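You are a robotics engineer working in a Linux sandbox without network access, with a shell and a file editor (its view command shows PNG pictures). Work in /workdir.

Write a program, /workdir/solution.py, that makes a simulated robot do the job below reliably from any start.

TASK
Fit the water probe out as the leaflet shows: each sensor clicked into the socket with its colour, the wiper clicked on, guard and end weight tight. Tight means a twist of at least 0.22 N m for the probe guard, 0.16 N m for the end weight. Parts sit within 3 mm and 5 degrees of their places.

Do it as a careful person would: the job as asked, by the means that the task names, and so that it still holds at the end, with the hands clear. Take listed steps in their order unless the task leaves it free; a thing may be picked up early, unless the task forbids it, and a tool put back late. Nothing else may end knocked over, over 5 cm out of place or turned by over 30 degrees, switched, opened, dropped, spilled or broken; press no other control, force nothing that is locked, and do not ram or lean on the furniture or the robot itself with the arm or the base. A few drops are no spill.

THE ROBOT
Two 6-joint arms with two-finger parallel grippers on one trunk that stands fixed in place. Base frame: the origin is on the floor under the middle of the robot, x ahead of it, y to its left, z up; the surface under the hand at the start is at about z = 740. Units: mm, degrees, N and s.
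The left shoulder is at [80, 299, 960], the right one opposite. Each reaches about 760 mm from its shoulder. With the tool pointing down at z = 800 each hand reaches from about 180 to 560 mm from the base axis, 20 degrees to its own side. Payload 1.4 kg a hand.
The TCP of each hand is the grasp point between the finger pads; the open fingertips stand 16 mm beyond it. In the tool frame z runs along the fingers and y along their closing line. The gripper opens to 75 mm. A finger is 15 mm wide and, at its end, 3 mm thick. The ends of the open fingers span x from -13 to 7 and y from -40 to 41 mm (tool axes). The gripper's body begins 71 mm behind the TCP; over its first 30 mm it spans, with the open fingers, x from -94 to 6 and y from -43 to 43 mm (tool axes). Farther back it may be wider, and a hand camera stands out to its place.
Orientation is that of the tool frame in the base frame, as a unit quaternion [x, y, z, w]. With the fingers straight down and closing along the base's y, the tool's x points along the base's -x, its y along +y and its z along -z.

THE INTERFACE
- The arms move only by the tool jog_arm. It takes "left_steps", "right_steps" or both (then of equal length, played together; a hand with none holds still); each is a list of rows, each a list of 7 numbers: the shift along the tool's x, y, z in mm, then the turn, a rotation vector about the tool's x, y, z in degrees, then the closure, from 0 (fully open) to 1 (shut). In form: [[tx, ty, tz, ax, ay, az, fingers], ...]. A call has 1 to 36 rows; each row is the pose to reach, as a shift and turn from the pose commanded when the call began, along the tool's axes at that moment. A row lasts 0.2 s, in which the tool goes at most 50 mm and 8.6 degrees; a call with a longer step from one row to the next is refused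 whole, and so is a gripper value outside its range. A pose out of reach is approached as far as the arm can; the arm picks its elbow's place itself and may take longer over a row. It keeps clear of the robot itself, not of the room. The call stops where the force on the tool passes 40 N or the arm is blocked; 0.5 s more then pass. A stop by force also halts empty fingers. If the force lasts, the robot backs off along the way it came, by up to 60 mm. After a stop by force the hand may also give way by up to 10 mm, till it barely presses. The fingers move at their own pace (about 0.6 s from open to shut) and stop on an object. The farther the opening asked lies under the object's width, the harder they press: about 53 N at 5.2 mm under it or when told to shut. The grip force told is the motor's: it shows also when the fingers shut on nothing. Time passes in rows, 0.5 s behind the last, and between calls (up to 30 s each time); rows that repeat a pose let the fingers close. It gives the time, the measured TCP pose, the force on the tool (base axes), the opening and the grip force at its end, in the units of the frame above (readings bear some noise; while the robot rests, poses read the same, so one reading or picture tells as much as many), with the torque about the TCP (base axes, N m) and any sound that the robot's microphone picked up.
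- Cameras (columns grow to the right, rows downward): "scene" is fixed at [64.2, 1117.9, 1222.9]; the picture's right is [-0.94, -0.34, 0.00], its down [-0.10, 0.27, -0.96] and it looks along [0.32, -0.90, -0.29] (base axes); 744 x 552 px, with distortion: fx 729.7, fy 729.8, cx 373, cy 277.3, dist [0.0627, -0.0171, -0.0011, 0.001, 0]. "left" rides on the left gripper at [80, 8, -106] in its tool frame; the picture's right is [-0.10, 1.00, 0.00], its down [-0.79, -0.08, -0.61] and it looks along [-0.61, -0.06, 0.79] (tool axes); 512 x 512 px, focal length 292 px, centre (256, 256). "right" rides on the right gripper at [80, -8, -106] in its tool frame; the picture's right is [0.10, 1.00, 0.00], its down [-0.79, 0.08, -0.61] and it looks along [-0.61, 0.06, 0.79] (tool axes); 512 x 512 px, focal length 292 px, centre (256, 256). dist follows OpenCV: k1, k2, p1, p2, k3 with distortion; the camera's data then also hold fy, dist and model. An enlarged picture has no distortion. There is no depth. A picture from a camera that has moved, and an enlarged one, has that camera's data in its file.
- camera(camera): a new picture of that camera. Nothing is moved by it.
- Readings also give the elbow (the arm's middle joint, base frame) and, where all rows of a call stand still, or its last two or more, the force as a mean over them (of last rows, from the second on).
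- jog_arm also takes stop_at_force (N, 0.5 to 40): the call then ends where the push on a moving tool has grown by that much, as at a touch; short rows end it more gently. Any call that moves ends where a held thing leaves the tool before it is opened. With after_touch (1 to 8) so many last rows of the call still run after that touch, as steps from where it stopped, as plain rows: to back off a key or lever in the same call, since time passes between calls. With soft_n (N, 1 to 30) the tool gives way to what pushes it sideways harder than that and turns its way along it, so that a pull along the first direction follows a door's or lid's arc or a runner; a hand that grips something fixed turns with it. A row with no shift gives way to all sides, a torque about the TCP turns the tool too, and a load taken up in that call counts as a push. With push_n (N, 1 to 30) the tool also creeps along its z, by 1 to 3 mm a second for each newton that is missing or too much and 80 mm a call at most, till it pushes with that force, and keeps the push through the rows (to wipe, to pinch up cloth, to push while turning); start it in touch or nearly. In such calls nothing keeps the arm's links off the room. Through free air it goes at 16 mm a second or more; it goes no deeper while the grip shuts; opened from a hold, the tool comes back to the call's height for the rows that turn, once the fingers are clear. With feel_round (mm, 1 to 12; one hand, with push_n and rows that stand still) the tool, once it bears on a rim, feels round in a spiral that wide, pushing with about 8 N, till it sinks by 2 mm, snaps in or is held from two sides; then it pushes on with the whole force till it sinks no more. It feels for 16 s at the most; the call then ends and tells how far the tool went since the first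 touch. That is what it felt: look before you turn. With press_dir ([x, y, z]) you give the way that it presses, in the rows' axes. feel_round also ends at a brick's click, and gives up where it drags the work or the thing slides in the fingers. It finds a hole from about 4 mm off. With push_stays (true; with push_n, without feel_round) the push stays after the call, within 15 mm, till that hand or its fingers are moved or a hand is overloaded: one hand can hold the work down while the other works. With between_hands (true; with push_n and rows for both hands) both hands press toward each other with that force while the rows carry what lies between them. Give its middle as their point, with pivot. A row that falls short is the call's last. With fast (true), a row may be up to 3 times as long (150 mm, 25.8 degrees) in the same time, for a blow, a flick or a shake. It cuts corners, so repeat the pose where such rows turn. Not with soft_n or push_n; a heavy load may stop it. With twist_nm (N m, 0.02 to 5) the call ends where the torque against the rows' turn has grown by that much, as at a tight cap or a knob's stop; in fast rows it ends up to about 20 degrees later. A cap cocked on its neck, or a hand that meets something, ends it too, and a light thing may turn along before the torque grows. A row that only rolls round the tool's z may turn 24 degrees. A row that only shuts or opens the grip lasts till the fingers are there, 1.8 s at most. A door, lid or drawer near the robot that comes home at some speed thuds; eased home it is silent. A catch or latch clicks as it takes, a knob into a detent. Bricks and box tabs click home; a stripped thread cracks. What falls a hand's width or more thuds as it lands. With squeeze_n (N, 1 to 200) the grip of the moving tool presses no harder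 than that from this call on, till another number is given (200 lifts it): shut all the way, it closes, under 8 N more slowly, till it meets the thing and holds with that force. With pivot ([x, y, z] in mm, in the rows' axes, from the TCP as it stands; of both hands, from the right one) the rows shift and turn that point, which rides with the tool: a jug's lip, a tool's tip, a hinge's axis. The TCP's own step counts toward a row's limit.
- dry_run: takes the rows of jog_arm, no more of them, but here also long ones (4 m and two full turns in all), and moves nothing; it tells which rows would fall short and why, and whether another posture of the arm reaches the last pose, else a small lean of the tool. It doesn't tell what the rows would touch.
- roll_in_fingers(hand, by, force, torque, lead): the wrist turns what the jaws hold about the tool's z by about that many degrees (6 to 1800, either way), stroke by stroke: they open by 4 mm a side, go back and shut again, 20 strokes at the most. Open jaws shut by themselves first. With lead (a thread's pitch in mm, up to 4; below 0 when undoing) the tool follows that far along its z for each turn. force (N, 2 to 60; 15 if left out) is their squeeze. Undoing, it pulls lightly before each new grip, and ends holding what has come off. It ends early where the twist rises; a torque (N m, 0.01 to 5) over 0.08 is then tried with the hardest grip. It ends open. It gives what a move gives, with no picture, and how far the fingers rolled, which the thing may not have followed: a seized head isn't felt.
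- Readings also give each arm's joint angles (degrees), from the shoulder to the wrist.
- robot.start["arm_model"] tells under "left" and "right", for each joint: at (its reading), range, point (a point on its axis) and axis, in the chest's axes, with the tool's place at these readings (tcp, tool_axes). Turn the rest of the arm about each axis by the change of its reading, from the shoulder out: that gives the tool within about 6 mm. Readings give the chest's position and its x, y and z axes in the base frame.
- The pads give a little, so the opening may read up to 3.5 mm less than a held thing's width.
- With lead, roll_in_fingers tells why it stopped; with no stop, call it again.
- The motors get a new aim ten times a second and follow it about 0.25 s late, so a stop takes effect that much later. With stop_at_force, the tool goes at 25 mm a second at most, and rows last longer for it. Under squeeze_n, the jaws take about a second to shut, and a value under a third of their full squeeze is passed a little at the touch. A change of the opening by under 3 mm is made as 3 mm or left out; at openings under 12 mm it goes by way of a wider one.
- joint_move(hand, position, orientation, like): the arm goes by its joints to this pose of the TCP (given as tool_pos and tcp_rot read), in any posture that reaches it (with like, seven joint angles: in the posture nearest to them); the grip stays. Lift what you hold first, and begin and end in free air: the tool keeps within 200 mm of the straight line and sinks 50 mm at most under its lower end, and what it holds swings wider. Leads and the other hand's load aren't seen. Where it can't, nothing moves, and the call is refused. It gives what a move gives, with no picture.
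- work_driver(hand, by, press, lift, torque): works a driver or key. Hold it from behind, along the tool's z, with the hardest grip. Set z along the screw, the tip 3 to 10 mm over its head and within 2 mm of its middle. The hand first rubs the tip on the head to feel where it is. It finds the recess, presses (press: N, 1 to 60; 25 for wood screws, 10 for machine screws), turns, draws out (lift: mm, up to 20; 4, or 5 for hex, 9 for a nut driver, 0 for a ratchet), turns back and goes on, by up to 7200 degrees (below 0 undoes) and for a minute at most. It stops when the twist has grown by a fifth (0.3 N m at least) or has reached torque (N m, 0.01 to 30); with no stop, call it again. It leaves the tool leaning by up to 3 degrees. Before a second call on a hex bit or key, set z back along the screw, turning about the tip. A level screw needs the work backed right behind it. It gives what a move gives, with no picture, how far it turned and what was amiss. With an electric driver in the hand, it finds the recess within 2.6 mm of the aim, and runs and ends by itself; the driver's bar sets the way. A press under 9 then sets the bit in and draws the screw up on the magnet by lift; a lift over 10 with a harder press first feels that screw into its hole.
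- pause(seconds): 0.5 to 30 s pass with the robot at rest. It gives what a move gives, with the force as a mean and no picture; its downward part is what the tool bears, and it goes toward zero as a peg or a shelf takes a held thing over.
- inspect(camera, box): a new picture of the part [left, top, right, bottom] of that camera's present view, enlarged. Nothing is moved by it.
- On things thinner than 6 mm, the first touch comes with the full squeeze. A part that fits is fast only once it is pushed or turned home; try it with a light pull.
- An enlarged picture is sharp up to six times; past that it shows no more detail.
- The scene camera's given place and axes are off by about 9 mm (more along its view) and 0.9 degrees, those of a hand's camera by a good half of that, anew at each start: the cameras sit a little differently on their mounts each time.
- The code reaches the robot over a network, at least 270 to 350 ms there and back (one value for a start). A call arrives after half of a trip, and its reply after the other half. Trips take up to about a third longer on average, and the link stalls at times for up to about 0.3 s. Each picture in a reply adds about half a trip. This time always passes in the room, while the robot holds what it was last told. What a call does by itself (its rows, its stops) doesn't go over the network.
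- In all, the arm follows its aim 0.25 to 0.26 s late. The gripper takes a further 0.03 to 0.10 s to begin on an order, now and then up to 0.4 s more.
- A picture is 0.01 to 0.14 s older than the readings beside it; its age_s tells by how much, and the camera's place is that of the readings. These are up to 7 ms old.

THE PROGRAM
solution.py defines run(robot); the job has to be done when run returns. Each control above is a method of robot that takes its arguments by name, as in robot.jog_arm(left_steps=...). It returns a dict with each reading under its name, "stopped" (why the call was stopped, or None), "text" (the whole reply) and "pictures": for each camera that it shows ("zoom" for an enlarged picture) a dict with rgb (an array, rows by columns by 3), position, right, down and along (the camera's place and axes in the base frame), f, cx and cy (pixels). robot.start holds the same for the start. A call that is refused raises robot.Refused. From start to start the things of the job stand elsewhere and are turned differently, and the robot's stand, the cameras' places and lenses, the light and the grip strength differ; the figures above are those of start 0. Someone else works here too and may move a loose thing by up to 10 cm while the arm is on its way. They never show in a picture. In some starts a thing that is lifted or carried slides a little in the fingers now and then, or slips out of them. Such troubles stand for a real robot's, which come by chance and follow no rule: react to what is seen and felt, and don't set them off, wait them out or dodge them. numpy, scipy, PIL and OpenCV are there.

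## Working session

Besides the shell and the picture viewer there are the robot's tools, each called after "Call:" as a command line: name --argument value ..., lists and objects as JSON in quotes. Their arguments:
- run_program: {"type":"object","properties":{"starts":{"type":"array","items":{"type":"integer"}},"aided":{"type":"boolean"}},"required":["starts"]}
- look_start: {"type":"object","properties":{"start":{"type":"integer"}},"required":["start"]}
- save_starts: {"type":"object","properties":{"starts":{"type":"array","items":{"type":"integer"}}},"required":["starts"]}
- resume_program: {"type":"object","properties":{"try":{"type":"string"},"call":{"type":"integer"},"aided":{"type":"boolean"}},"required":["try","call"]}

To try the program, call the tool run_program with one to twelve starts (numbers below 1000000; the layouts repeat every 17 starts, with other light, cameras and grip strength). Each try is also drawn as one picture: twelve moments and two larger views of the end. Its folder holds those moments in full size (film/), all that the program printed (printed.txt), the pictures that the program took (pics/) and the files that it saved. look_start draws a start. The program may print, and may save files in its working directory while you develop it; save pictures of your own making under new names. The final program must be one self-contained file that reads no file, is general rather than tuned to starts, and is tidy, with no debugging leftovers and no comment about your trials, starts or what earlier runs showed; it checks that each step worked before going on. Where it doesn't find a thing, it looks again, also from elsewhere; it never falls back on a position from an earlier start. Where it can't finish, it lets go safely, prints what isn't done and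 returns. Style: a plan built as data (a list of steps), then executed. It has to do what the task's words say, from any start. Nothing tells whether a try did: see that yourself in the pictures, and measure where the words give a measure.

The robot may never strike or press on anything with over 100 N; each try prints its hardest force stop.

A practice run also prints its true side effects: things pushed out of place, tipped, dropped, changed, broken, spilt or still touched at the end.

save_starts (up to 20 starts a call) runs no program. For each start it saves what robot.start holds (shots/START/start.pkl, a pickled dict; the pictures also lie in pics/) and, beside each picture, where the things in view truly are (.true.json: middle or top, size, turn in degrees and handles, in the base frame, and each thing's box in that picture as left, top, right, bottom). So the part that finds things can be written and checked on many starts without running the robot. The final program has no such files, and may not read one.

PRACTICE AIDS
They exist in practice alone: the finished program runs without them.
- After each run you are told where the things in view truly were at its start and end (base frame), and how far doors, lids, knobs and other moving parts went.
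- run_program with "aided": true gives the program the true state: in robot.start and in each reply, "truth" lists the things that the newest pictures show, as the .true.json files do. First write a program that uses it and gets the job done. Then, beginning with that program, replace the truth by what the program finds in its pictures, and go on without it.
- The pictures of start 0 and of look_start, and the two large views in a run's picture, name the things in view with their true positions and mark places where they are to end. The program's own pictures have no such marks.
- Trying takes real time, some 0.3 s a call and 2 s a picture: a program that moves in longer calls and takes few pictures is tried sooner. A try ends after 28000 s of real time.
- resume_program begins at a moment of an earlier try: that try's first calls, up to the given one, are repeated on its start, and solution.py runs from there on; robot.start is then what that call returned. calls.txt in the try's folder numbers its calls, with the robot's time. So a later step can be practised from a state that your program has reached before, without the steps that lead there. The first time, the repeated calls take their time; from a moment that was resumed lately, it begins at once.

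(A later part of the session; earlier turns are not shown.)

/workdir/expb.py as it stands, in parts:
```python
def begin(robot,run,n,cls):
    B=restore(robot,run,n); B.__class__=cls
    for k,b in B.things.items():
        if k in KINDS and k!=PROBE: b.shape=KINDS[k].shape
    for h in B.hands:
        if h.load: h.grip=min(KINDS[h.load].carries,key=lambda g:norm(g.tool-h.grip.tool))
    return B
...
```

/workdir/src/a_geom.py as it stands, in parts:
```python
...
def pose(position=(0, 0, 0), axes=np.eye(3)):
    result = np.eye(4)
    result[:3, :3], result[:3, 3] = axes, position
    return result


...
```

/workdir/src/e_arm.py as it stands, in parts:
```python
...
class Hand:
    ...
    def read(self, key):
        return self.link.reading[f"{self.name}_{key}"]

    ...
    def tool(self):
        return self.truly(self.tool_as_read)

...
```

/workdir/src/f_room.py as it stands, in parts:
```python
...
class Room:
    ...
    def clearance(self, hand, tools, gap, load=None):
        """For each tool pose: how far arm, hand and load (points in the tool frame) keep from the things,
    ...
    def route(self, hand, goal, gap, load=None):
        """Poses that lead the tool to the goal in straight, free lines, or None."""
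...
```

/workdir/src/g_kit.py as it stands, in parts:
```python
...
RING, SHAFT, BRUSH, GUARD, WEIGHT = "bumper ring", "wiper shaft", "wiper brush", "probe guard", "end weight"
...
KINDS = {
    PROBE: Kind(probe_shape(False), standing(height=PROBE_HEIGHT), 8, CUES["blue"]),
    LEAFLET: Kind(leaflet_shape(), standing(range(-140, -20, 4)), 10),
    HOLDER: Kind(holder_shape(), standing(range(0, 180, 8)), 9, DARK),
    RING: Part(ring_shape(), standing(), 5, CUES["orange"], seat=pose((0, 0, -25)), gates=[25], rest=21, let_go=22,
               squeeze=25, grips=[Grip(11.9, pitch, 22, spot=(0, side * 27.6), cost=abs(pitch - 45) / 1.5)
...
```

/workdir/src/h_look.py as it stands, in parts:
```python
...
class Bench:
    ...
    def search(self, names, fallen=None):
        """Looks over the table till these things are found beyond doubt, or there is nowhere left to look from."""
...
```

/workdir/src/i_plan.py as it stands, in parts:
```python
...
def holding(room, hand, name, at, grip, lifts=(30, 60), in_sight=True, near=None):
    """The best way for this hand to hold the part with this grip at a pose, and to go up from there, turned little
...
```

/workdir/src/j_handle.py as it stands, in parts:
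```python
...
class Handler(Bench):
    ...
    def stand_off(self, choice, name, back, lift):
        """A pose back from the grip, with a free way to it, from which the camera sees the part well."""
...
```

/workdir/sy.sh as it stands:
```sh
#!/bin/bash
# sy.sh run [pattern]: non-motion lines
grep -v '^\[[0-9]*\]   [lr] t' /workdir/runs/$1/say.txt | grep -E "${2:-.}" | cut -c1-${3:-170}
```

```bash
cd /workdir && cat src/k_fit.py src/l_main.py; cat devhooks.py expb.py exp0.py final.py
```

```text
# ------------------------------------------------------------------ fitting the parts

THREAD_PITCH = 2.0
HARDEST_PUSH = 56
FINGERTIP = vec(6, 0, 16)


class Fitter(Handler):
    """Brings parts to the probe and makes them fast."""

    def see_probe(self, hand, also=(), near=None):
        """The probe's pose as this hand sees it from where it is, and the picture, which shows these bodies too.
        near is where it was last seen while the arm is bent by a load."""
        probe, radius = (self.things[PROBE], 5) if near is None else (Body(self.things[PROBE].shape, near), 10)
        whole = Group((probe.shape, pose()), *((KINDS[name].shape, KINDS[name].seat) for name in self.fitted))
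        seen = Body(whole, probe.pose, slack(radius, 0.4))
        top = max([0] + [KINDS[name].seat[2, 3] + 2 * KINDS[name].middle[2] for name in self.fitted])
        low = min([max(top - 95, -28)] + [(body.pose - probe.pose)[2, 3] - 40 for body in also])
        rims = [28 * heading(azimuth) + z * UP for azimuth in range(0, 360, 45) for z in (low, top)]
        view = hand.view(np.vstack([apply(probe.pose, rims), *map(around, also)]))
        view.blockers += [body for body in self.room.others(PROBE, *self.fitted) if body not in also]
        score = settle(view, seen, radius, also)
        note("probe", view, [seen, *also], hand, hand.load, round(score, 2), (seen.pose - probe.pose)[:3, 3], rotvec_of(seen.pose @ inv(probe.pose)), fitted=list(self.fitted))  # DEV
        if score < 0.4:
            raise Trouble("the probe is not to be made out")
        view.blockers.append(seen)
        return seen.pose, view

    def see_seat(self, hand):
        """Measures the load and its seat in one picture. Returns the seat's pose."""
        part = KINDS[hand.load]
        probe, view = self.see_probe(hand, [Body(part.shape, hand.load_pose)])
        self.look_at_load(hand, view)
        say("rel", rel(hand, probe @ part.seat), true_rel(hand.load))  # DEV
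        return probe @ part.seat

    def gauge(self, hand, name, highest):
        """How far above its seat the part sits. If it is not there, it counts as missing."""
        part = KINDS[name]
        probe, view = self.see_probe(hand, [self.things[name]])
        self.seat_seen = seat = probe @ part.seat
        trials = [Body(part.shape, seat @ pose((0, 0, height)), slack((0.5, 0.5, 1), (0.4, 0.4, 3)))
                  for height in np.arange(0, highest + 1, 1.5)]
        for trial in trials:
            fit([view], [trial], (1, 0.7, 0.5, 0.4))
        best = max(trials, key=lambda trial: view.agreement(trial)[0])
        height = (inv(seat) @ best.pose)[2, 3]
        note("gauge", view, [best], hand, name, round(view.agreement(best)[0], 2), (inv(seat) @ best.pose)[:3, 3], rotvec_of(inv(seat) @ best.pose), true_rel(name))  # DEV
        if view.agreement(best)[0] < 0.6:
            self.miss(name)
            return None
        self.things[name].pose = self.things[PROBE].pose @ part.seat @ pose((0, 0, height))
        return height

    def is_on_seat(self, name, highest):
        if name not in self.things:
            return False
        off = (inv(self.things[PROBE].pose @ KINDS[name].seat) @ self.things[name].pose)[:3, 3]
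        return norm(off[:2]) < 3 and -2 < off[2] < highest

    def tool_for(self, hand, seat, height):
        """The tool pose, turned least from the present one, that holds the load this high above its seat."""
        at, now = seat @ pose((0, 0, height)), hand.load_pose
        if KINDS[hand.load].is_round:
            at = pose(at[:3, 3], rotation(swing(now[:3, 2], at[:3, 2])) @ now[:3, :3])
        return at @ inv(hand.held)

    def align(self, hand, height):
        """Brings the load this high above its seat. Returns the seat.
        Each correction ends with the same little motion, so that the joints' friction stays alike."""
        for _ in range(6):
            seat = self.see_seat(hand)
            goal = self.tool_for(hand, seat, height)
            off = (goal @ hand.held - hand.load_pose)[:3, 3]
            if norm(off[:2]) < 0.9 and abs(off[2]) < 2.5 and norm(rotvec_of(goal @ inv(hand.tool))) < 1.5:
                break
            hand.go(shifted(goal, 4 * UP + 2 * goal[:3, 1]), goal, stride=5)
        return seat

    def circle(self, hand, about, radius):
        """Bears down lightly and goes round this tool pose, so that the load drops into what it has just missed."""
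        bearing = nudged(about, give(hand.side, about, -5 * UP))
        inward = azimuth_of(arm_base(hand.side) - about[:3, 3])
        hand.move(*(shifted(bearing, radius * heading(inward + turn)) for turn in range(-30, 390, 30)), bearing)
        hand.ease_off()

    def enter(self, hand, seat, gate, below):
        """Lets the load down through one of its gates, and on to below if nothing holds it up.
        What is to drop to its seat only has to be centred, as a fingertip may keep it from going in."""
        part = KINDS[hand.load]
        inside = max(gate - 2, (gate + part.rest) / 2)
        for radius in (0, 2, 3.5, 5, 6.5):
            if radius:
                self.circle(hand, self.tool_for(hand, seat, gate - 2), radius)
            self.lower(hand, self.tool_for(hand, seat, max(below, gate - 12)), step=4)
            say("lowered", gate, radius, round(hand.height_over(seat), 1), hand.force, true_rel(hand.load))  # DEV
            if gate < part.blind:
                if hand.height_over(seat) < gate - 6:
                    return
                seat = shifted(seat, hand.force * (0.08, 0.08, 0))
                continue
            aside, height = hand.off(self.see_seat(hand))
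            if height < inside and aside < 4.5 or part.let_go and radius and aside < 1.2:
                if below < gate - 12:
                    self.lower(hand, self.tool_for(hand, seat, below), step=12)
                return
            if aside > 2.5:
                hand.go(self.tool_for(hand, seat, gate + 6), stride=5)
                seat = self.align(hand, gate + 4)
        raise Trouble(f"the {hand.load} does not go in")

    def insert(self, hand):
        """Takes the load over its seat and down through its gates, till it rests."""
        name, part = hand.load, KINDS[hand.load]
        choice = seating(self.room, hand, name, hand.grip)
        if choice.ease <= 0:
            raise Trouble(f"the {name} cannot be brought to its place")
        seat = self.things[PROBE].pose @ part.seat
        self.travel(hand, shifted(choice.tool, (part.gates[0] + 20 - part.let_go) * UP))
        for gate, below in zip(part.gates, [gate + 4 for gate in part.gates[1:]] + [part.rest - 1.5]):
            if gate > part.blind:
                seat = self.align(hand, gate + 4)
            self.enter(hand, seat, gate, below)

    def press(self, hand):
        """Pushes straight down, harder and harder, till it clicks or gives way; then takes the push back.
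        The arm bends more than its readings tell, so the camera keeps the tool on its line."""
        line, eased, gone = hand.tool, hand.aim, np.zeros(3)
        first = probe = self.see_probe(hand)[0]
        try:
            for force in range(4, HARDEST_PUSH, 4):
                harder = nudged(hand.aim, give(hand.side, line, -4 * UP))
                if self.link.heard_click() or hand.move(shifted(harder, -0.8 * gone * (1, 1, 0)), stride=2, turn=1):
                    return
                probe, depth = self.see_probe(hand, near=probe)[0], gone[2]
                gone = (first @ inv(probe) @ hand.tool - line)[:3, 3]
                say("press", force, (hand.tool - line)[:3, 3], "true", gone, hand.force, self.link.heard_click())  # DEV
                if norm(gone[:2]) > 6 or depth - gone[2] > (0.65 if force > 8 else 3):
                    return
        finally:
            hand.move(shifted(eased, min(gone[2], 0) * UP), stride=4)

    def resists_pull(self, hand):
        """Whether the load stays where it is at a light pull."""
        line, eased, before = hand.tool, hand.aim, self.see_probe(hand)[0]
        hand.move(shifted(line, 6 * UP), stride=2)
        risen = (before @ inv(self.see_probe(hand, near=before)[0]) @ hand.tool - line)[2, 3]
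        say("pull", round(risen, 2), hand.force, true_rel(hand.load))  # DEV
        hand.move(eased, stride=2)
        return risen < 1 and not self.link.heard_pop()

    def find_again(self, name):
        """Looks for a part that is not where it was: first on the probe, then on the table."""
        part = KINDS[name]
        self.things[name] = Body(part.shape, self.things[PROBE].pose @ part.seat)
        choice = best_of(seating(self.room, hand, name, grip) for hand in self.hands for grip in part.grips)
        self.travel(choice.hand, self.stand_off(choice, name, 45, 15))
        if self.gauge(choice.hand, name, part.gates[-1]) is None:
            self.search([thing for thing in LOOSE if thing not in self.fitted], fallen=name)
        if name not in self.things:
            raise Trouble(f"the {name} is nowhere to be seen")

    def height_of(self, hand, name, highest=9):
        height = self.gauge(hand, name, highest)
        if height is None:
            raise Trouble(f"the {name} is not on the probe")
        return height

    def tamp(self, name):
        """Presses the ring down with a fingertip on either side of the neck. Returns the hand."""
        seat = self.things[PROBE].pose @ KINDS[name].seat
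        self.things[name] = Body(KINDS[name].shape, seat)
        choice = best_of(holding(self.room, hand, name, seat, grip) for hand in self.hands for grip in TAMPS)
        if choice is None:
            raise Trouble(f"the {name} cannot be reached")
        hand = choice.hand
        hand.closure = 1 - choice.grip.opening / 75
        self.travel(hand, shifted(choice.tool, 28 * UP))
        tool = self.see_probe(hand)[0] @ inv(self.things[PROBE].pose) @ choice.tool
        self.reach(hand, shifted(tool, 24 * UP))
        self.lower(hand, shifted(tool, -11 * UP), step=4)
        hand.go(shifted(tool, 28 * UP), stride=12)
        return hand

    def slip_on(self, name):
        """Lets the ring go over the neck, down which it slides; if it sticks, it is pressed down."""
        if not self.is_on_seat(name, 25):
            hand = self.take(name)
            say("engagement", apply(inv(hand.held), FINGERTIP)[2])  # DEV
            if apply(inv(hand.held), FINGERTIP)[2] < 1.2:
                self.put_down(hand, hand.origin)
                raise Trouble(f"the {name} sits too deep in the fingers")
            self.insert(hand)
            self.let_go(hand, self.things[PROBE].pose @ KINDS[name].seat, 14)
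            height = self.gauge(hand, name, 24)
            if height is not None and height < 1.5:
                return
        if self.height_of(self.tamp(name), name, 24) > 1.5:
            raise Trouble(f"the {name} is stuck on the neck")

    def click_in(self, name):
        """Sets the part into its socket and presses till it is heard to click or resists a pull."""
        hand = self.take(name)
        self.link.sounds = ""
        self.insert(hand)
        for _ in range(4):
            self.press(hand)
            aside, height = (0, 0) if self.link.heard_click() else hand.off(self.see_seat(hand))
            if aside > 4.5:
                break
            if self.link.heard_click() or height < 2.5 and self.resists_pull(hand):
                self.let_go(hand, self.things[PROBE].pose @ KINDS[name].seat)
                if self.height_of(hand, name) < 2 and not self.link.heard_pop():
                    return
                break
            self.link.sounds = ""
        raise Trouble(f"the {name} has not clicked in")

    def turn(self, hand, axis, angle, **options):
        """Turns the command clockwise about the vertical through axis, following the thread down."""
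        turns = np.linspace(0, angle, 1 + int(np.ceil(angle / 7)))[1:]
        return hand.move(*(shifted(turned(hand.aim, -turn * UP, axis), -turn / 360 * THREAD_PITCH * UP)
                           for turn in turns), turn=7.1, **options)

    def tighten(self, hand, axis, twist):
        """Turns on in small steps. Returns whether the torque has shown well over this twist several times."""
        shown = 0
        for _ in range(10):
            self.turn(hand, axis, 3, rest=2)
            shown += hand.twist_about(axis) > twist + 0.2
            say("twist", round(hand.twist_about(axis), 2))  # DEV
            if shown == 3:
                return True
        return False

    def screw_on(self, name):
        """Sets the part on its thread, turns it a little so that it stays, and screws it home."""
        part, hand = KINDS[name], None
        if not self.is_on_seat(name, part.rest + 1):
            hand = self.take(name)
            self.insert(hand)
            axis = hand.load_pose[:3, 3]
            ahead = [turned(hand.tool, -turn * UP, axis) for turn in range(5, 50, 5)]
            self.turn(hand, axis, 5 * np.cumprod(self.room.ease(hand, ahead, 75) > 10).sum() + 1)
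            self.let_go(hand, self.things[PROBE].pose @ part.seat @ pose((0, 0, part.rest)))
        self.screw_home(name, hand)

    def screw_home(self, name, hand):
        """Turns the part stroke by stroke till it is down on its seat and tight."""
        part = KINDS[name]
        sweep = best_of(sweeps(self.room, self.hands, name, hand))
        if sweep is None:
            raise Trouble(f"there is no room to turn the {name}")
        hand, axis = sweep.hand, (self.things[PROBE].pose @ part.seat)[:3, 3]
        hand.closure, start = 0, shifted(sweep.tool, part.rest * UP)
        self.travel(hand, backed(start, 50, 10))
        self.reach(hand, backed(start, 15, 0), tries=1)
        tight = False
        for _ in range(int(3 * 360 * part.rest / THREAD_PITCH / sweep.goal)):
            height = self.height_of(hand, name)
            if tight and height < 1.2:
                return self.withdraw(hand)
            axis = self.seat_seen[:3, 3]
            start = shifted(sweep.tool, axis - (self.things[PROBE].pose @ part.seat)[:3, 3] + height * UP)
            self.reach(hand, start, within=1.2, tries=2)
            hand.set_gap(0, squeeze_n=150 * part.twist + 5)
            stopped = self.turn(hand, axis, sweep.goal, twist_nm=0.3)
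            left = sweep.goal - wrap(azimuth_of(start[:3, 1]) - azimuth_of(hand.tool[:3, 1]))
            say("stroke", hand.gap, round(left), round(hand.twist_about(axis), 2), bool(stopped), true_rel(name))  # DEV
            tight = bool(stopped) and left > 30 and self.tighten(hand, axis, part.twist)
            hand.set_gap(75)
            back = wrap(azimuth_of(start[:3, 1]) - azimuth_of(hand.tool[:3, 1]))
            hand.go(*(turned(start, -turn * UP, axis) for turn in np.linspace(back, 0, 2 + int(back / 6))), turn=7.1)
        raise Trouble(f"the {name} does not get tight")

    def tick_off(self, name):
        self.fitted.append(name)
        self.things[name].pose = self.things[PROBE].pose @ KINDS[name].seat

    def get_free(self):
        """Opens empty fingers and takes them out of whatever they were at."""
        for hand in self.hands:
            if hand.load is None and hand.closure > 0.9:
                hand.set_gap(min(hand.gap + 20, 75), squeeze_n=200)
                self.withdraw(hand)

    def stand_back(self):
        """Puts back what a hand still holds, and parks the hands."""
        for hand in 2 * self.hands:
            with contextlib.suppress(Trouble):
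                if hand.load:
                    self.put_down(hand, hand.origin)
        self.get_free()
        for hand in self.hands:
            with contextlib.suppress(Trouble):
                self.drive(hand, lookout(hand, 50))


# ------------------------------------------------------------------ the job

ATTEMPTS = 6


def plan_for(bench):
    """The leaflet's steps: each a part and the way to make it fast. Far sockets are filled before near ones."""
    probe = bench.things[PROBE].pose
    sensors = sorted(SENSORS, key=lambda name: -norm((probe @ KINDS[name].seat)[:3, 3] - arm_base(1)))
    return [(RING, bench.slip_on),
            *((name, bench.click_in) for name in sensors),
            (SHAFT, bench.click_in),
            (BRUSH, bench.click_in),
            (GUARD, bench.screw_on),
            (WEIGHT, bench.screw_on)]


def carry_out(bench, name, fasten):
    """One step of the plan, taken up again from where things stand if it does not work out."""
    for attempt in range(1, ATTEMPTS + 1):
        checkpoint(bench.link.robot, bench, name); say("STEP", name, round(_time.process_time()), bench.link.reading["t"])  # DEV
        try:
            bench.get_free()
            if name not in bench.things and all(hand.load != name for hand in bench.hands):
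                bench.find_again(name)
            fasten(name)
            return bench.tick_off(name)
        except Trouble as trouble:
            say("TROUBLE", trouble, true_rel(name))  # DEV
            if attempt == ATTEMPTS:
                raise
            print(f"Trying again: {trouble}.")


def run(robot):
    bench = begin(robot, *RESUME, Fitter) if RESUME else Fitter(robot)  # DEV
    try:
        if not RESUME:  # DEV
            bench.get_bearings()
            bench.search(LOOSE)
        for name, fasten in plan_for(bench):
            if name in bench.fitted: continue  # DEV
            carry_out(bench, name, fasten)
    except (Trouble, robot.Refused) as trouble:
        print(f"Stopped: {trouble}.")
    except Exception: say(traceback.format_exc()[-900:]); print("CRASH")  # DEV
    bench.stand_back()
    left = [name for name in PARTS if name not in bench.fitted]
    print(f"Not done: {', '.join(left)}." if left else "The probe is fitted out.")
    save_log()  # DEV

# ---- development hooks (not part of the final program)
import pickle, os, sys, time as _time, traceback
np.set_printoptions(precision=2,suppress=True,linewidth=220)
_say=open('say.txt','a',buffering=1); LOG=[]; CALLS=[]; _N=[0]; _LAST={}
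def say(*a): print(f'[{_N[0]}]',*a,file=_say)
_call0=Link.call
def _call(self,control,**arguments):
    try: r=_call0(self,control,**arguments)
    except Exception as e:
        say('REFUSED',control,e); raise
    _N[0]+=1
    CALLS.append(dict(n=_N[0],control=control,args=arguments,reply={k:v for k,v in r.items() if k not in('pictures','arm_model')},aims=[x.as_read(x.aim) for x in self.hands]))
    if 'truth' in r: _LAST['truth']={t['name']:t for t in r['truth']}
    if control in('jog_arm','pause','joint_move','roll_in_fingers'):
        h=[x for x in self.hands if x.name+'_steps' in arguments or arguments.get('hand')==x.name]
        extra=[l for l in r['text'].split('\n') if not l.startswith(('left_','right_','chest','t:','left joints','right joints'))]
        for x in h[:2] or self.hands[:1]:
            rows=arguments.get(x.name+'_steps'); e=''
            if rows:
                g=x.truly(x.as_read(x.aim)@pose(rows[-1][:3],rotation(rows[-1][3:6]))); e=f"n{len(rows)} err {x.tool[:3,3]-g[:3,3]} {rotvec_of(x.tool@inv(g))}"
            say(f"  {x.name[0]} t{r['t']} {x.tool[:3,3]} {e} F{r[x.name+'_wrist_force']} T{r[x.name+'_wrist_torque']} gap {x.gap}/{r[x.name+'_finger_force']}",{k:(np.round(v,2).tolist()) for k,v in arguments.items() if not k.endswith('_steps') and k!='hand'} or '',' | '.join(extra))
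    return r
Link.call=_call
def dump(tag,view,bodies=(),g=0.7):
    im=(255*(view.rgb/255.)**g).astype(np.uint8)
    cols=[(255,0,255),(0,255,255),(255,255,0),(255,128,0),(0,255,0),(255,255,255),(255,0,0)]
    for k,b in enumerate(bodies):
        for p in view.outline(b,bodies)[1]: cv2.circle(im,(int(p[0]*8+.5),int(p[1]*8+.5)),5,cols[k%7],-1,cv2.LINE_AA,3)
    cv2.putText(im,f'{_N[0]} {tag}',(4,16),0,0.5,(255,255,0),1)
    os.makedirs('dbg',exist_ok=True); cv2.imwrite(f'dbg/{_N[0]:04d}_{tag}.jpg',im[...,::-1],[1,88])
def keep(tag,view,**kw):
    LOG.append(dict(tag=tag,n=_N[0],rgb=view.rgb,pose=view.pose.copy(),f=view.f,centre=view.centre,**kw))
def save_log(): pickle.dump(LOG,open('log.pkl','wb')); pickle.dump(CALLS,open('calls.pkl','wb'))
class _P(pickle.Pickler):
    def persistent_id(self,o):
        if o is _LAST.get('robot'): return 'robot'
        if (isinstance(o,type) or type(o).__name__=='function') and globals().get(o.__name__) is o: return 'g:'+o.__name__
class _U(pickle.Unpickler):
    def persistent_load(self,p): return _LAST['robot'] if p=='robot' else globals()[p[2:]]
def checkpoint(robot,obj,tag=''):
    _LAST['robot']=robot; os.makedirs('ck',exist_ok=True)
    _P(open(f'ck/{_N[0]}.pkl','wb')).dump(obj); say('CHECKPOINT',_N[0],tag)
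def restore(robot,run,n):
    _LAST['robot']=robot; _N[0]=n
    return _U(open(f'/workdir/runs/{run}/ck/{n}.pkl','rb')).load()

TN={'bumper ring':'bumper ring','green sensor':'green oxygen sensor','blue sensor':'blue acidity sensor','yellow sensor':'yellow turbidity sensor','red sensor':'red conductivity sensor','wiper shaft':'wiper shaft','wiper brush':'wiper brush','probe guard':'probe guard','end weight':'end weight','sensor holder':'sensor holder','leaflet':'probe leaflet'}
def from_truth(T):
    out={}
    for n,tn in TN.items():
        if tn not in T: continue
        t=T[tn]; c=vec(*t['centre'])
        if n==GUARD and t['tilt']>45: at=pointing(c-66*heading(t['yaw']),heading(t['yaw']))
        else: at=upright((c[0],c[1],t['foot_top_z'][0]),t['yaw'])
        out[n]=Body(KINDS[n].shape,at)
    return out

def note(tag,view,bodies,hand,name,*a,**kw):
    say(tag,name,*a); dump(tag+'_'+str(name).split()[-1 if name not in SENSORS else 0],view,bodies)
    ok,j=cv2.imencode('.jpg',view.rgb[...,::-1],[1,95])
    LOG.append(dict(tag=tag,n=_N[0],jpg=j,pose=view.pose.copy(),f=view.f,centre=view.centre,name=name,hand=hand.name,tool=hand.tool,gap=hand.gap,poses=[b.pose.copy() for b in bodies],T=_LAST.get('truth'),score=a[0],**kw))
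def rel(h,P):
    r=inv(P)@h.tool@h.held; return np.r_[r[:3,3],np.degrees(r[:2,2])].round(1)
def true_rel(n):
    t=_LAST.get('truth',{}).get(TN[n]); return t and ('T',*map(int,t['centre'][:2]),int(t['foot_top_z'][0]),int(t['yaw']),t['tilt'])

def begin(robot,run,n,cls):
    B=restore(robot,run,n); B.__class__=cls
    for k,b in B.things.items():
        if k in KINDS and k!=PROBE: b.shape=KINDS[k].shape
    for h in B.hands:
        if h.load: h.grip=min(KINDS[h.load].carries,key=lambda g:norm(g.tool-h.grip.tool))
    return B
RUN={0:'013_start17',3:'013_start20',**{k:f'013_start{k}' for k in (1,2,4,5,6,7,8)},**{k:f'014_start{k}' for k in range(9,17)}}
def layout_truth(robot):
    T0={t['name']:t for t in robot.start['truth']}
    for k,r in RUN.items():
        T=pickle.load(open(f'/workdir/runs/{r}/log.pkl','rb'))[-1]['T']
        if all(norm(vec(*T[n]['centre'])-T0[n]['centre'])<4 for n in T0 if n in T): say('layout',k); return T
import glob,re
s=''.join(open(f).read() for f in sorted(glob.glob('/workdir/src/[a-l]_*.py')))
s=s.replace('    bench = begin(robot, *RESUME, Fitter) if RESUME else Fitter(robot)  # DEV\n','    bench = Fitter(robot)\n')
s=s.replace('''        if not RESUME:  # DEV
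            bench.get_bearings()
            bench.search(LOOSE)
''','''        bench.get_bearings()
        bench.search(LOOSE)
''')
s=''.join(l for l in s.splitlines(True) if '# DEV' not in l)
s=re.sub(r'\n{4,}','\n\n\n',s).rstrip()+'\n'
open('/workdir/solution.py','w').write(s)
compile(s,'solution.py','exec'); print(len(s.splitlines()),'lines; longest',max(map(len,s.splitlines())))
```

```bash
cd /workdir && awk -F'[][]' '$2>=350 && $2<=386' runs/056_start37/say.txt | grep -v inspect | cut -c1-200 | tail -40; ls runs/056_start37/ck; echo; ./sy.sh 056_start38 'STEP|choice|lowered|press|pull|TROUBLE|gauge|heard' 190 | head -90
```

```text
[350] probe None 0.88 [ 1.27 -0.99 -0.46] [ 0.25 -0.11  0.51]
[350] gauge wiper brush 0.86 [0.23 0.02 0.59] [-0.11  0.09  3.52] ('T', 510, -47, 917, -86, 0)
[350] CHECKPOINT 350 probe guard
[350] STEP probe guard 67 504.3
[351]   r t510.5 [ 196.99 -459.42 1075.89] n21 err [2.01 1.45 0.88] [-0.23 -0.36  0.17] F[-0.5, 1.4, -1.3] T[-0.06, -0.02, -0.06] gap 33.9/0.0  
[352]   l t514.0 [ 227.36  177.27 1072.57] n13 err [-4.66 -2.28 -2.43] [0.16 0.48 0.11] F[-2.5, 1.8, -4.0] T[0.05, 0.07, 0.04] gap 24.5/0.0  
[355]   l t516.9 [ 272.7   300.8  1073.03] n5 err [ 2.7   0.8  -1.97] [-0.29 -0.2  -0.27] F[-2.9, -1.5, -4.9] T[0.02, 0.02, 0.06] gap 24.5/0.0  
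[358]   l t520.5 [ 194.25  458.59 1077.19] n8 err [-0.74 -2.28  2.19] [-0.25 -0.11 -0.16] F[-1.0, -2.3, -2.1] T[-0.01, 0.04, 0.03] gap 24.5/0.0  
[359]   r t524.0 [ 229.   -181.38 1073.18] n13 err [-3.03 -1.83 -1.82] [-0.15 -0.23 -0.49] F[-1.3, -0.3, -2.4] T[-0.01, 0.07, -0.04] gap 33.9/0.0  
[362]   r t526.9 [ 272.05 -299.32 1074.48] n5 err [ 2.05  0.68 -0.53] [-0.01  0.32  0.77] F[-2.5, 0.0, -4.1] T[-0.02, -0.01, 0.02] gap 33.9/0.1  
[365]   r t530.3 [ 398.27 -143.92 1075.98] n7 err [ 2.93 -0.29  0.97] [ 0.04 -0.16 -0.79] F[-4.4, -1.4, -4.8] T[0.02, 0.01, -0.03] gap 33.9/0.0  
[368]   r t534.9 [ 196.41 -463.3  1075.32] n13 err [ 1.43 -2.43  0.31] [ 0.23 -0.03  0.49] F[-0.2, 1.6, -2.7] T[-0.07, 0.03, -0.04] gap 33.9/0.1  
[369]   l t538.3 [ 395.38  144.86 1074.01] n13 err [ 0.04  1.23 -1.  ] [0.11 0.06 0.43] F[-5.6, 3.2, -3.9] T[0.02, 0.0, 0.02] gap 24.5/0.0  
[372]   l t542.5 [ 235.18  421.05 1074.49] n11 err [ 3.16  0.6  -0.51] [ 0.06 -0.13 -0.21] F[0.1, -0.7, -1.8] T[0.03, -0.05, 0.03] gap 24.5/0.2  
[375]   l t545.8 [ 419.82  364.35 1075.01] n7 err [-4.56  0.1   0.01] [-0.21  0.16  0.05] F[-6.0, 0.1, -4.9] T[0.05, 0.1, 0.0] gap 24.5/0.0  
[378]   l t549.6 [ 198.8   461.71 1075.56] n9 err [3.82 0.84 0.56] [ 0.48 -0.41 -0.06] F[3.7, 1.1, 3.8] T[0.12, -0.04, 0.06] gap 24.5/0.0  
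[379]   r t552.5 [ 427.26 -362.8  1076.02] n9 err [2.87 1.45 1.01] [ 0.03  0.14 -0.3 ] F[3.8, -0.4, 3.1] T[-0.03, 0.08, -0.09] gap 33.9/0.1  
[382]   r t555.8 [ 239.3  -406.28 1070.87] n7 err [-2.56 -1.28 -4.14] [-0.03 -0.19  0.38] F[2.4, -0.3, 3.9] T[-0.07, -0.03, -0.07] gap 33.9/0.0  
[384] choice probe guard right 14 8 True
[384] TROUBLE the right hand finds no free way ('T', 627, -101, 740, 145, 90)
[384] CHECKPOINT 384 probe guard
[384] STEP probe guard 72 555.8
[385]   r t561.3 [ 195.87 -460.69 1078.76] n3 err [0.89 0.18 3.75] [-0.08 -0.22 -0.09] F[1.3, -1.0, 3.3] T[0.03, 0.06, -0.07] gap 74.9/0.1  
[386]   l t564.8 [ 230.16  178.57 1075.41] n13 err [-1.86 -0.98  0.41] [-0.26  0.36  0.26] F[0.5, -0.3, 1.4] T[0.04, 0.02, 0.06] gap 24.5/0.0  
124.pkl
168.pkl
207.pkl
243.pkl
305.pkl
350.pkl
384.pkl
418.pkl
452.pkl
486.pkl
520.pkl
54.pkl
82.pkl

[97] STEP bumper ring 40 147.5
[97] choice bumper ring right 0 21 False
[116] lowered 25 0 18.9 [ 0.2 -0.7  2.1] ('T', 560, 59, 845, 99, 0)
[120] gauge bumper ring 1.0 [-0.32  0.17 -0.15] [-0.04 -0.14  0.01] ('T', 560, 60, 825, 99, 0)
[120] STEP green sensor 43 185.3
[120] choice green sensor left 0 32 False
[142] lowered 12 0 1.5 [ 0.2 -0.6  0.9] ('T', 572, 48, 840, -124, 0)
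[147] press 4 [ 0.17  0.41 -1.18] true [ 0.17 -0.28  0.05] [-1.3  1.3  4.6] False
[149] press 8 [-0.33  0.81 -2.68] true [ 0.05 -0.29 -0.04] [-2.6  0.4  9.9] False
[151] press 12 [-0.94  0.22 -4.16] true [ 0.15 -0.36 -0.12] [-5.3  3.9 12.7] False
[153] press 16 [-2.08  0.44 -6.83] true [ 0.05 -0.24 -1.13] [-8.3  3.7 17. ] True
[157] gauge green sensor 0.97 [-0.13 -0.47 -0.62] [-0.08 -0.1   0.01] ('T', 572, 48, 838, -124, 0)
[157] STEP yellow sensor 47 240.2
[157] choice yellow sensor left 0 25 False
[183] lowered 12 0 11.6 [10.  -1.8  0.8] ('T', 570, 72, 849, -163, 0)
[188] lowered 12 2 1.0 [ 2.  -1.1  1.1] ('T', 572, 72, 839, -163, 0)
[193] press 4 [-1.04 -0.51 -1.45] true [-0.4   0.38  0.01] [4.8 0.4 7.5] False
[195] press 8 [-0.78 -0.6  -3.13] true [-0.19  0.33  0.01] [-4.3  0.3  8. ] False
[197] press 12 [-0.78 -0.7  -3.82] true [ 0.05  0.32 -0.09] [ 0.5  0.3 13.6] False
[199] press 16 [-0.62 -0.5  -4.85] true [ 0.6   0.31 -0.13] [-0.1  0.7 16. ] False
[201] press 20 [-1.4  -0.21 -6.26] true [ 0.25  0.43 -0.24] [-0.2  1.6 20.9] False
[203] press 24 [-2.64 -0.09 -9.9 ] true [ 0.25  0.12 -1.08] [-4.9  2.7 23.2] True
[207] gauge yellow sensor 0.98 [ 0.01 -0.09 -0.02] [ 0.  0. -0.] ('T', 572, 71, 838, -162, 0)
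[207] STEP red sensor 53 304.7
[207] choice red sensor left 0 30 False
[226] lowered 12 0 10.9 [-7.6  4.8  0.9] ('T', 550, 48, 849, -102, 1)
[230] lowered 12 2 1.6 [-4.   2.3  3.4] ('T', 549, 47, 839, -102, 2)
[235] press 4 [-0.12  0.71 -1.18] true [ 0.15 -0.1  -0.1 ] [-6.2  3.4  7. ] False
[237] press 8 [-0.91  0.6  -2.79] true [-0.42  0.1  -1.02] [-5.2  2.7 13.2] True
[241] gauge red sensor 0.98 [0.27 0.4  0.09] [-0.22  0.06  0.04] ('T', 548, 48, 838, -102, 0)
[241] STEP blue sensor 56 350.1
[241] choice blue sensor left 3 21 False
[260] lowered 12 0 9.7 [-5.   3.2  1.2] ('T', 549, 70, 848, -138, 1)
[266] press 4 [ 0.01  0.59 -1.41] true [ 0.09  0.19 -0.09] [-2.5  2.1 11.9] False
[268] press 8 [-0.46  0.83 -8.99] true [-0.11 -0.41 -8.69] [-0.4  0.9  4.1] False
[273] pull 0.77 [ 1.1  0.6 -3.2] ('T', 549, 71, 840, -138, 2)
[277] gauge blue sensor 0.99 [-0.18 -0.24  1.09] [-0.11 -0.06  0.04] ('T', 548, 72, 839, -139, 0)
[277] STEP wiper shaft 60 395.0
[277] choice wiper shaft left 0 24 False
[301] lowered 78 0 66.2 [ 6.3 -3.5  2.4] ('T', 559, 60, 904, -78, 0)
[314] lowered 12 0 9.9 [ 5.5 -3.9  3. ] ('T', 560, 60, 848, -77, 0)
[319] press 4 [ 0.04  0.28 -1.13] true [ 0.14  0.06 -0.01] [ 2.3 -0.9  6.2] False
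[321] press 8 [ 0.49  0.3  -2.11] true [ 0.95 -0.25  0.05] [-2.1 -0.4  6.3] False
[323] press 12 [ 0.23 -0.81 -3.65] true [ 1.79 -0.14 -0.22] [-0.6  0.6 11.9] False
[325] press 16 [-1.4  -0.09 -6.1 ] true [ 0.18 -0.05 -1.12] [-1.8  0.7 15.8] True
[329] gauge wiper shaft 0.98 [ 0.04  0.01 -0.22] [-0.02 -0.07  0.  ] ('T', 560, 60, 838, -76, 0)
[329] STEP wiper brush 65 461.2
[329] choice wiper brush left 9 23 False
[352] lowered 7.8 0 6.1 [ 5.3 -4.6  4. ] ('T', 560, 53, 923, -92, 2)
[356] lowered 7.8 2 0.5 [ 2.6 -2.2  5.6] ('T', 560, 53, 918, -92, 1)
[360] press 4 [-0.61  0.31 -0.98] true [ 0.08 -0.04  0.06] [-6.7  4.6  2.1] False
[362] press 8 [-0.73  0.21 -1.98] true [ 0.24 -0.13 -0.08] [-4.8  3.2  5.9] False
[364] press 12 [-1.31 -0.19 -3.58] true [ 0.28 -0.12 -0.4 ] [-4.2  2.3 10.2] False
[366] press 16 [-1.23  0.82 -5.37] true [ 0.34 -0.12 -0.74] [-2.2  0.8 16.7] False
[368] press 20 [-2.06  0.95 -7.52] true [ 0.35 -0.22 -1.56] [-2.9  1.8 21. ] True
[372] gauge wiper brush 0.97 [ 0.02 -0.39 -0.67] [ 0.33  0.01 -0.27] ('T', 560, 53, 917, -92, 0)
[372] STEP probe guard 70 518.6
[372] choice probe guard right 6 18 False
[396] lowered 110 0 97.9 [-1.7 -0.2  0.7] ('T', 561, 59, 934, -101, 0)
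[408] lowered 80 0 67.8 [-3.1 -1.8  0.8] ('T', 560, 59, 903, -101, 1)
[418] lowered 14 0 14.3 [-3.5 -2.5  3.1] ('T', 559, 58, 848, -100, 3)
[421] lowered 14 2 5.2 [-2.1 -1.2  2.9] ('T', 560, 60, 842, -100, 0)
[427] gauge probe guard 0.83 [-0.39 -0.03  5.99] [-0.12  0.01  0.03] ('T', 560, 60, 842, -146, 0)
[433] gauge probe guard 0.93 [-0.21 -0.1   5.33] [-0.15  0.12 -0.06] ('T', 560, 60, 841, 103, 0)
[440] gauge probe guard 0.91 [-0.33 -0.09  4.77] [-0.07  0.02 -0.  ] ('T', 560, 60, 840, -8, 0)
[447] gauge probe guard 0.78 [-0.55 -0.03  4.1 ] [-0.12  0.05 -0.01] ('T', 560, 60, 840, -118, 0)
[454] gauge probe guard 0.89 [-0.44 -0.    3.61] [-0.13 -0.08  0.09] ('T', 560, 60, 839, 132, 0)
[461] gauge probe guard 0.84 [-0.36 -0.    3.01] [-0.17 -0.09  0.08] ('T', 560, 60, 839, 24, 0)
[468] gauge probe guard 0.94 [-0.57 -0.02  2.37] [-0.1  -0.12  0.1 ] ('T', 560, 60, 838, -86, 0)
[475] gauge probe guard 0.94 [-0.33 -0.06  1.88] [-0.03 -0.18  0.13] ('T', 560, 60, 837, 163, 0)
[482] gauge probe guard 0.96 [-0.62  0.01  1.05] [-0.12 -0.01 -0.  ] ('T', 560, 60, 837, 54, 0)
[489] gauge probe guard 0.89 [-0.52  0.01  0.41] [-0.11 -0.06  0.05] ('T', 560, 60, 836, -57, 0)
[498] gauge probe guard 0.93 [-0.55  0.04  0.19] [-0.07 -0.1   0.07] ('T', 560, 60, 836, -101, 0)
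[499] STEP end weight 82 763.9
[499] choice end weight right 1 29 False
[522] lowered 8 0 5.8 [ 1.7  1.2 -1.2] ('T', 560, 60, 966, 30, 0)
[529] gauge end weight 0.87 [-0.11 -0.03  5.76] [-0.03  0.34 -0.31] ('T', 560, 60, 966, -6, 0)
[536] TROUBLE the probe is not to be made out ('T', 560, 60, 965, -117, 0)
[536] STEP end weight 86 824.0
[540] gauge end weight 0.91 [-0.21  0.35  5.21] [-0.16 -0.18 -0.08] ('T', 560, 60, 965, -117, 0)
[546] gauge end weight 0.88 [-0.15  0.35  4.58] [0.17 0.01 0.07] ('T', 560, 60, 965, 134, 0)
[552] gauge end weight 0.89 [ 0.23 -0.21  4.22] [-0.2  -0.03 -0.07] ('T', 560, 60, 964, 23, 0)
[558] gauge end weight 0.88 [-0.16  0.22  3.45] [-0.03 -0.12 -0.01] ('T', 560, 60, 963, -87, 0)
[565] gauge end weight 0.8 [-0.24  0.44  1.35] [-0.28 -0.14 -0.11] ('T', 560, 60, 963, 165, 0)
[572] gauge end weight 0.84 [-0.07  0.15  2.25] [-0.17 -0.01 -0.06] ('T', 560, 60, 962, 57, 0)
[578] gauge end weight 0.91 [-0.15  0.33  1.6 ] [ 0.02 -0.03  0.01] ('T', 560, 60, 962, -52, 0)
[584] gauge end weight 0.95 [-0.25  0.29  0.96] [ 0.02 -0.08 -0.  ] ('T', 560, 60, 961, -160, 0)
[590] gauge end weight 0.86 [-0.15  0.34  0.45] [-0.12 -0.05 -0.05] ('T', 560, 60, 960, 91, 0)
[600] gauge end weight 0.8 [-0.23  0.41  0.02] [-0.09 -0.17 -0.06] ('T', 560, 60, 960, 30, 0)
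```

```bash
cd /workdir && awk -F'[][]' '$2>=258 && $2<=277' runs/056_start38/say.txt | cut -c1-190; echo; for d in runs/04[5-9]* runs/05*; do grep -B3 -A12 '\] pull' $d/say.txt | grep -E 'press|pull|gauge' | tail -4 | sed "s|^|$(basename $d) |" | cut -c1-170; done | tail -50; echo; cat runs/05[1-6]*/say.txt | grep -E 'gauge (.* sensor|wiper)' | sed -E 's/.*gauge ([a-z]+ [a-z]+) ([0-9.]+) \[([^]]*)\].*/\1 \3/' | awk '{k=($2=="sensor")?"sensor":$2; print k,$5}' | python3 -c "
import sys,numpy as np,collections
d=collections.defaultdict(list)
for l in sys.stdin:
    k,v=l.split(); d[k].append(float(v))
for k,v in d.items(): print(k,len(v),np.mean(v).round(2),np.std(v).round(2),np.sort(v)[-6:])"
```

```text
[258]   l t373.4 [535.54  76.97 918.89] n2 err [ 0.43 -0.68  1.75] [ 0.02 -0.23  0.08] F[-0.7, 1.0, 1.9] T[0.04, 0.11, -0.03] gap 11.0/58.7  
[259]   l t374.6 [535.54  77.46 918.1 ] n2 err [ 0.68 -0.59  4.95] [-0.2  -0.19 -0.05] F[0.6, 1.1, 7.9] T[0.24, 0.27, -0.04] gap 11.0/58.7  
[260]   l t375.6 [535.45  76.96 918.59] n1 err [-0.09 -0.5   1.99] [-0.15 -0.1  -0.06] F[-5.0, 3.2, 1.2] T[0.01, 0.1, -0.03] gap 11.0/59.0  
[260] lowered 12 0 9.7 [-5.   3.2  1.2] ('T', 549, 70, 848, -138, 1)
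[261] probe blue sensor 0.89 [-0.65 -2.91 -0.86] [-0.35  0.07 -0.34]
[261] load blue sensor 0.9 [ 0.12 -0.02  0.04] [0.06 0.4  0.09]
[261] rel [-0.7 -0.4  9.9 -0.2 -0.3] ('T', 549, 70, 848, -138, 1)
[262]   l t377.6 [535.98  77.33 916.46] n3 err [ 0.85 -0.18  8.02] [-0.55 -0.21 -0.2 ] F[-4.8, 3.7, 13.0] T[0.32, 0.44, 0.01] gap 11.0/59.0  
[263]   l t378.7 [536.1   77.52 917.67] n1 err [0.12 0.18 2.71] [-0.52  0.11  0.04] F[-6.9, 3.7, 3.3] T[0.03, 0.17, 0.0] gap 11.0/59.1  
[264] probe blue sensor 0.75 [-0.86 -2.79 -1.56] [-0.57  0.05 -0.24]
[265]   l t381.3 [536.11  78.1  916.26] n6 err [ 5.81 -2.8   9.88] [-1.77 -1.85 -0.22] F[-2.5, 2.1, 11.9] T[0.22, 0.34, -0.04] gap 11.0/59.3  
[266] probe blue sensor 0.75 [-0.05  0.48 -1.34] [0.05 0.   0.08]
[266] press 4 [ 0.01  0.59 -1.41] true [ 0.09  0.19 -0.09] [-2.5  2.1 11.9] False
[267]   l t383.9 [535.64  78.35 908.67] n6 err [11.09 -5.97 10.87] [-1.86 -3.46 -0.35] F[-0.4, 0.9, 4.1] T[0.0, 0.01, 0.0] gap 11.0/58.5  
[268] probe blue sensor 0.73 [-0.21  0.89  1.03] [ 0.03 -0.05  0.05]
[268] press 8 [-0.46  0.83 -8.99] true [-0.11 -0.41 -8.69] [-0.4  0.9  4.1] False
[269]   l t386.2 [536.09  77.62 908.63] n4 err [0.11 0.29 2.36] [-0.36  0.04  0.22] F[-0.9, 2.3, 10.8] T[0.22, 0.47, -0.02] gap 11.0/59.2  
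[270] probe blue sensor 0.91 [-0.57 -2.7  -1.63] [-0.38 -0.01 -0.29]
[270] load blue sensor 0.94 [ 0.75 -0.03 -0.8 ] [0.02 1.17 0.01]
[270] rel [-0.6 -0.4  0.9 -0.2 -1.1] ('T', 549, 71, 839, -138, 2)
[271] probe blue sensor 0.74 [-0.67 -2.67 -1.6 ] [-0.59 -0.07 -0.19]
[272]   l t389.3 [536.48  77.93 911.35] n5 err [ 0.39  0.3  -3.28] [0.16 0.1  0.06] F[1.1, 0.6, -3.2] T[-0.01, -0.07, 0.01] gap 11.0/59.2  
[273] probe blue sensor 0.74 [0.31 0.5  1.98] [ 0.02 -0.13  0.02]
[273] pull 0.77 [ 1.1  0.6 -3.2] ('T', 549, 71, 840, -138, 2)
[274]   l t391.7 [536.37  77.43 908.33] n5 err [0.39 0.1  2.07] [-0.21  0.14  0.29] F[-2.3, 2.7, 8.9] T[0.22, 0.31, 0.05] gap 11.0/58.9  
[275]   l t393.6 [536.28  77.62 909.83] n2 err [0.3  0.29 3.57] [-0.34  0.09  0.26] F[1.0, 0.2, 1.6] T[0.02, 0.02, 0.01] gap 25.0/0.0 {'squeeze_n': 200} 
[276]   l t395.0 [512.2  101.41 908.27] n3 err [-0.15 -1.09 -6.56] [0.42 0.09 0.18] F[6.8, -2.7, -0.3] T[0.02, 0.12, 0.02] gap 25.0/0.1  
[277] probe None 0.86 [ 0.71 -0.09  0.15] [-0.33 -0.17 -0.24]
[277] gauge blue sensor 0.99 [-0.18 -0.24  1.09] [-0.11 -0.06  0.04] ('T', 548, 72, 839, -139, 0)
[277] CHECKPOINT 277 wiper shaft
[277] STEP wiper shaft 60 395.0
[277] choice wiper shaft left 0 24 False

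049_start23 [390] press 12 [-1.51  0.22 -6.25] true [-0.21  0.84  4.81] [ 0.4 -0.4 19.2] False
049_start23 [406] pull 0.0 [-1.8 -1.4 -2.8] ('T', 563, -53, 905, -83, 36)
049_start23 [410] gauge wiper brush 0.47 [-0.23  0.15  0.31] [ 0.2  -0.17  0.04] ('T', 499, -141, 737, 71, 90)
049_start23 [412] gauge wiper brush 0.27 [-0.03  0.09  0.44] [-0.01 -0.04  1.26] ('T', 499, -141, 737, 71, 90)
051_start25 [298] pull 0.07 [ 0.9  1.8 -4.3] ('T', 510, 10, 838, -75, 0)
051_start25 [302] gauge wiper shaft 0.98 [-0.16 -0.    0.29] [-0.08  0.11 -0.07] ('T', 510, 10, 838, -75, 0)
056_start36 [157] pull 2.15 [ 0.8  1.2 -3.2] ('T', 571, 22, 841, -178, 1)
056_start36 [161] press 4 [ 0.09  0.51 -1.52] true [ 0.42  0.25 -0.06] [-8.   5.6  5.5] False
056_start36 [163] press 8 [ 0.    0.71 -2.92] true [ 0.22  0.14 -0.15] [-0.5  2.4 12.1] False
056_start36 [165] press 12 [ 0.29  0.61 -4.94] true [ 0.41 -0.76 -1.08] [-7.6  3.9 12.8] True
056_start38 [273] pull 0.77 [ 1.1  0.6 -3.2] ('T', 549, 71, 840, -138, 2)
056_start38 [277] gauge blue sensor 0.99 [-0.18 -0.24  1.09] [-0.11 -0.06  0.04] ('T', 548, 72, 839, -139, 0)

sensor 98 0.82 2.64 [ 3.82  6.58 12.58 12.65 12.77 12.84]
shaft 21 1.73 3.26 [ 0.5   0.63  3.61  7.38  8.45 12.02]
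brush 17 0.27 0.31 [0.46 0.47 0.53 0.56 0.58 0.59]
```

```bash
cd /workdir && cat sub.py && cat t_plan.py | head -50; cat runs/05[1-6]*/say.txt | grep -E 'gauge (.* sensor|wiper)' | python3 -c "
import sys,re,numpy as np,collections
d=collections.defaultdict(list)
for l in sys.stdin:
    m=re.search(r'gauge (\w+ \w+) ([\d.]+) \[([^]]*)\]',l)
    if float(m[2])>0.6: d[m[1].split()[1]].append(float(m[3].split()[2]))
for k,v in d.items(): print(k,len(v),np.mean(v).round(2),np.std(v).round(2),np.sort(v)[-8:])"
```

```text
import os
def sub(f,a,b):
    f='/workdir/'+f if os.path.exists('/workdir/'+f) else f'/workdir/src/{f}.py'
    s=open(f).read(); assert s.count(a)==1,(f,a,s.count(a)); open(f,'w').write(s.replace(a,b))
from dev import *
import time
G=load_src('i'); exec(open('devhooks.py').read().split("TN=")[1].join(["TN=",""]),G); globals().update(G)
class H:
    def __init__(s,side): s.side=side; s.offsets=np.array([0,.3,.5,1.5,1.5,2,0,0]); s.name='LR'[side<0]
hands=[H(1),H(-1)]
LF={}
def room_of(s):
    L,T=dataset(s); R=Room({'trunk':Body(trunk_shape(),pose()),PROBE:Body(probe_shape(),L[0]['probe']),**from_truth(T)})
    if s in LF: R.things[LEAFLET]=Body(KINDS[LEAFLET].shape,upright((*LF[s][:2],740),LF[s][2]))
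    return R
if __name__=='__main__':
  for s in map(int,sys.argv[1:]) if sys.argv[1:] else range(17):
    R=room_of(s); out=[]; t0=time.time()
    for n in (RING,*sorted(SENSORS,key=lambda n:-norm((R.things[PROBE].pose@KINDS[n].seat)[:3,3]-arm_base(1))),SHAFT,BRUSH,GUARD,WEIGHT):
        sc={}; at=R.things[n].pose; c=best_of(picks(R,hands,n,at,sc)); K=KINDS[n]
        out.append(n.split()[n not in SENSORS][:3]+':'+(f'{c.hand.name}{K.grips.index(c.grip)}/{c.ease:.0f}' if c else '--'))
        if not c or c.ease<10:
            d=best_of(itertools.islice(stagings(R,hands,n,at,lambda p:p[:,0]>260,sc),60)); out.append(f'({d.hand.name}{K.carries.index(d.grip)}/{d.ease:.0f} d{norm(apply(d.goal,K.middle)-apply(at,K.middle)):.0f} t{rotvec_of(d.goal@inv(at))[2]:.0f})' if d else '(XX)')
        if n in (GUARD,WEIGHT):
            w=best_of(sweeps(R,hands,n,c and c.hand)); out.append(f'[{w.hand.name}{K.wrenches.index(w.grip)} {w.goal}]' if w else '[XX]')
        R.things[n]=Body(K.shape,R.things[PROBE].pose@K.seat)
    print(s,out[0],*out[6:],round(time.time()-t0,1))
sensor 71 -0.03 0.33 [0.4  0.47 0.49 0.49 0.51 0.53 0.71 1.09]
shaft 17 0.29 0.25 [0.41 0.42 0.44 0.44 0.45 0.47 0.5  0.63]
brush 17 0.27 0.31 [0.36 0.44 0.46 0.47 0.53 0.56 0.58 0.59]
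```

```bash
cd /workdir && cat > t_ck.py <<'EOF'
"""load a checkpoint offline: B=load('056_start37',384)"""
import glob,sys,os
os.makedirs('/tmp/ckw',exist_ok=True); os.chdir('/tmp/ckw')
src=''.join(open(f).read() for f in sorted(glob.glob('/workdir/src/[a-l]_*.py')))+open('/workdir/devhooks.py').read()+open('/workdir/expb.py').read()
exec(compile(src,'all','exec'),globals())
def load(run,n): return begin(object(),run,n,Fitter)
EOF
cat > /tmp/t1.py <<'EOF'
exec(open('/workdir/t_ck.py').read())
B=load('056_start37',384)
for k,b in B.things.items(): print(k,b.pose[:3,3],b.pose[:3,2])
at=B.things[GUARD].pose
print([h.offsets for h in B.hands])
car=[holding(B.room,h,GUARD,at,g) for h in B.hands for g in KINDS[GUARD].carries]
for c in sorted(car,key=lambda c:-c.ease)[:8]:
    h=c.hand; st=B.stand_off(c,GUARD,45,60)
    r=B.room.route(h,st,75)
    print(h.name,KINDS[GUARD].carries.index(c.grip),round(c.ease,1),c.tool[:3,3],c.tool[:3,2],'stand',(st-c.tool)[:3,3],np.round(B.room.clearance(h,[c.tool,st],75),1).tolist(),r and len(r))
EOF
python3 /tmp/t1.py
```

```text
trunk [0. 0. 0.] [0. 0. 1.]
probe [505.89 -45.83 850.  ] [0. 0. 1.]
sensor holder [489.2  159.99 740.  ] [ 0. -0.  1.]
probe guard [ 667.76 -140.1   769.  ] [-0.81  0.58  0.  ]
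leaflet [818.37 -99.63 740.  ] [ 0. -0.  1.]
end weight [ 446.36 -202.83  740.  ] [0. 0. 1.]
bumper ring [505.89 -45.83 825.  ] [0. 0. 1.]
green sensor [517.57 -57.63 838.  ] [0. 0. 1.]
yellow sensor [517.68 -34.15 838.  ] [0. 0. 1.]
red sensor [494.09 -57.52 838.  ] [0. 0. 1.]
blue sensor [494.21 -34.04 838.  ] [0. 0. 1.]
wiper shaft [505.89 -45.83 838.  ] [0. 0. 1.]
wiper brush [505.89 -45.83 917.3 ] [0. 0. 1.]
[array([ -0.11,   0.43,  -0.79,  -1.28,  -0.95,   0.12, -12.26,   0.53]), array([-0.  ,  0.31,  0.4 ,  4.05, -2.53, -0.62, 12.26, -0.53])]
right 14 9.1 [ 655.71 -133.48  772.72] [ 0.54  0.08 -0.84] stand [ 0.  0. 60.] [[4.0, 7.0], [0.7, 60.7], [23.6, 18.0]] None
right 26 8.1 [ 651.96 -134.01  778.61] [ 0.54  0.08 -0.84] stand [ 0.  0. 60.] [[3.0, 3.7], [6.6, 66.6], [26.0, 20.1]] 2
right 25 7.6 [ 652.12 -136.36  778.02] [ 0.53  0.29 -0.8 ] stand [-23.65 -12.93  60.  ] [[8.6, 31.1], [1.4, 61.4], [30.6, 40.6]] 1
right 13 -3.0 [ 655.98 -134.1   772.61] [ 0.48  0.23 -0.84] stand [-21.76 -10.31  60.  ] [[8.6, 19.8], [-1.8, 58.2], [18.2, 29.7]] 1
right 50 -3.1 [569.49 -75.71 778.2 ] [ 0.58  0.13 -0.81] stand [ 0.  0. 60.] [[-1.2, 5.1], [3.7, 63.7], [56.0, 56.0]] 2
right 38 -3.7 [573.53 -74.77 772.56] [ 0.58  0.13 -0.81] stand [-13.    -3.02 100.  ] [[-1.7, 9.8], [-1.9, 98.1], [56.0, 55.8]] 2
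right 49 -3.8 [570.6  -76.73 778.52] [ 0.48  0.23 -0.84] stand [-21.76 -10.31  60.  ] [[-1.8, 4.3], [4.1, 64.1], [55.2, 58.4]] 1
right 37 -3.8 [573.98 -75.12 772.61] [ 0.48  0.23 -0.84] stand [-10.88  -5.15 100.  ] [[-1.8, 13.9], [-1.8, 98.2], [53.9, 51.5]] 1
```

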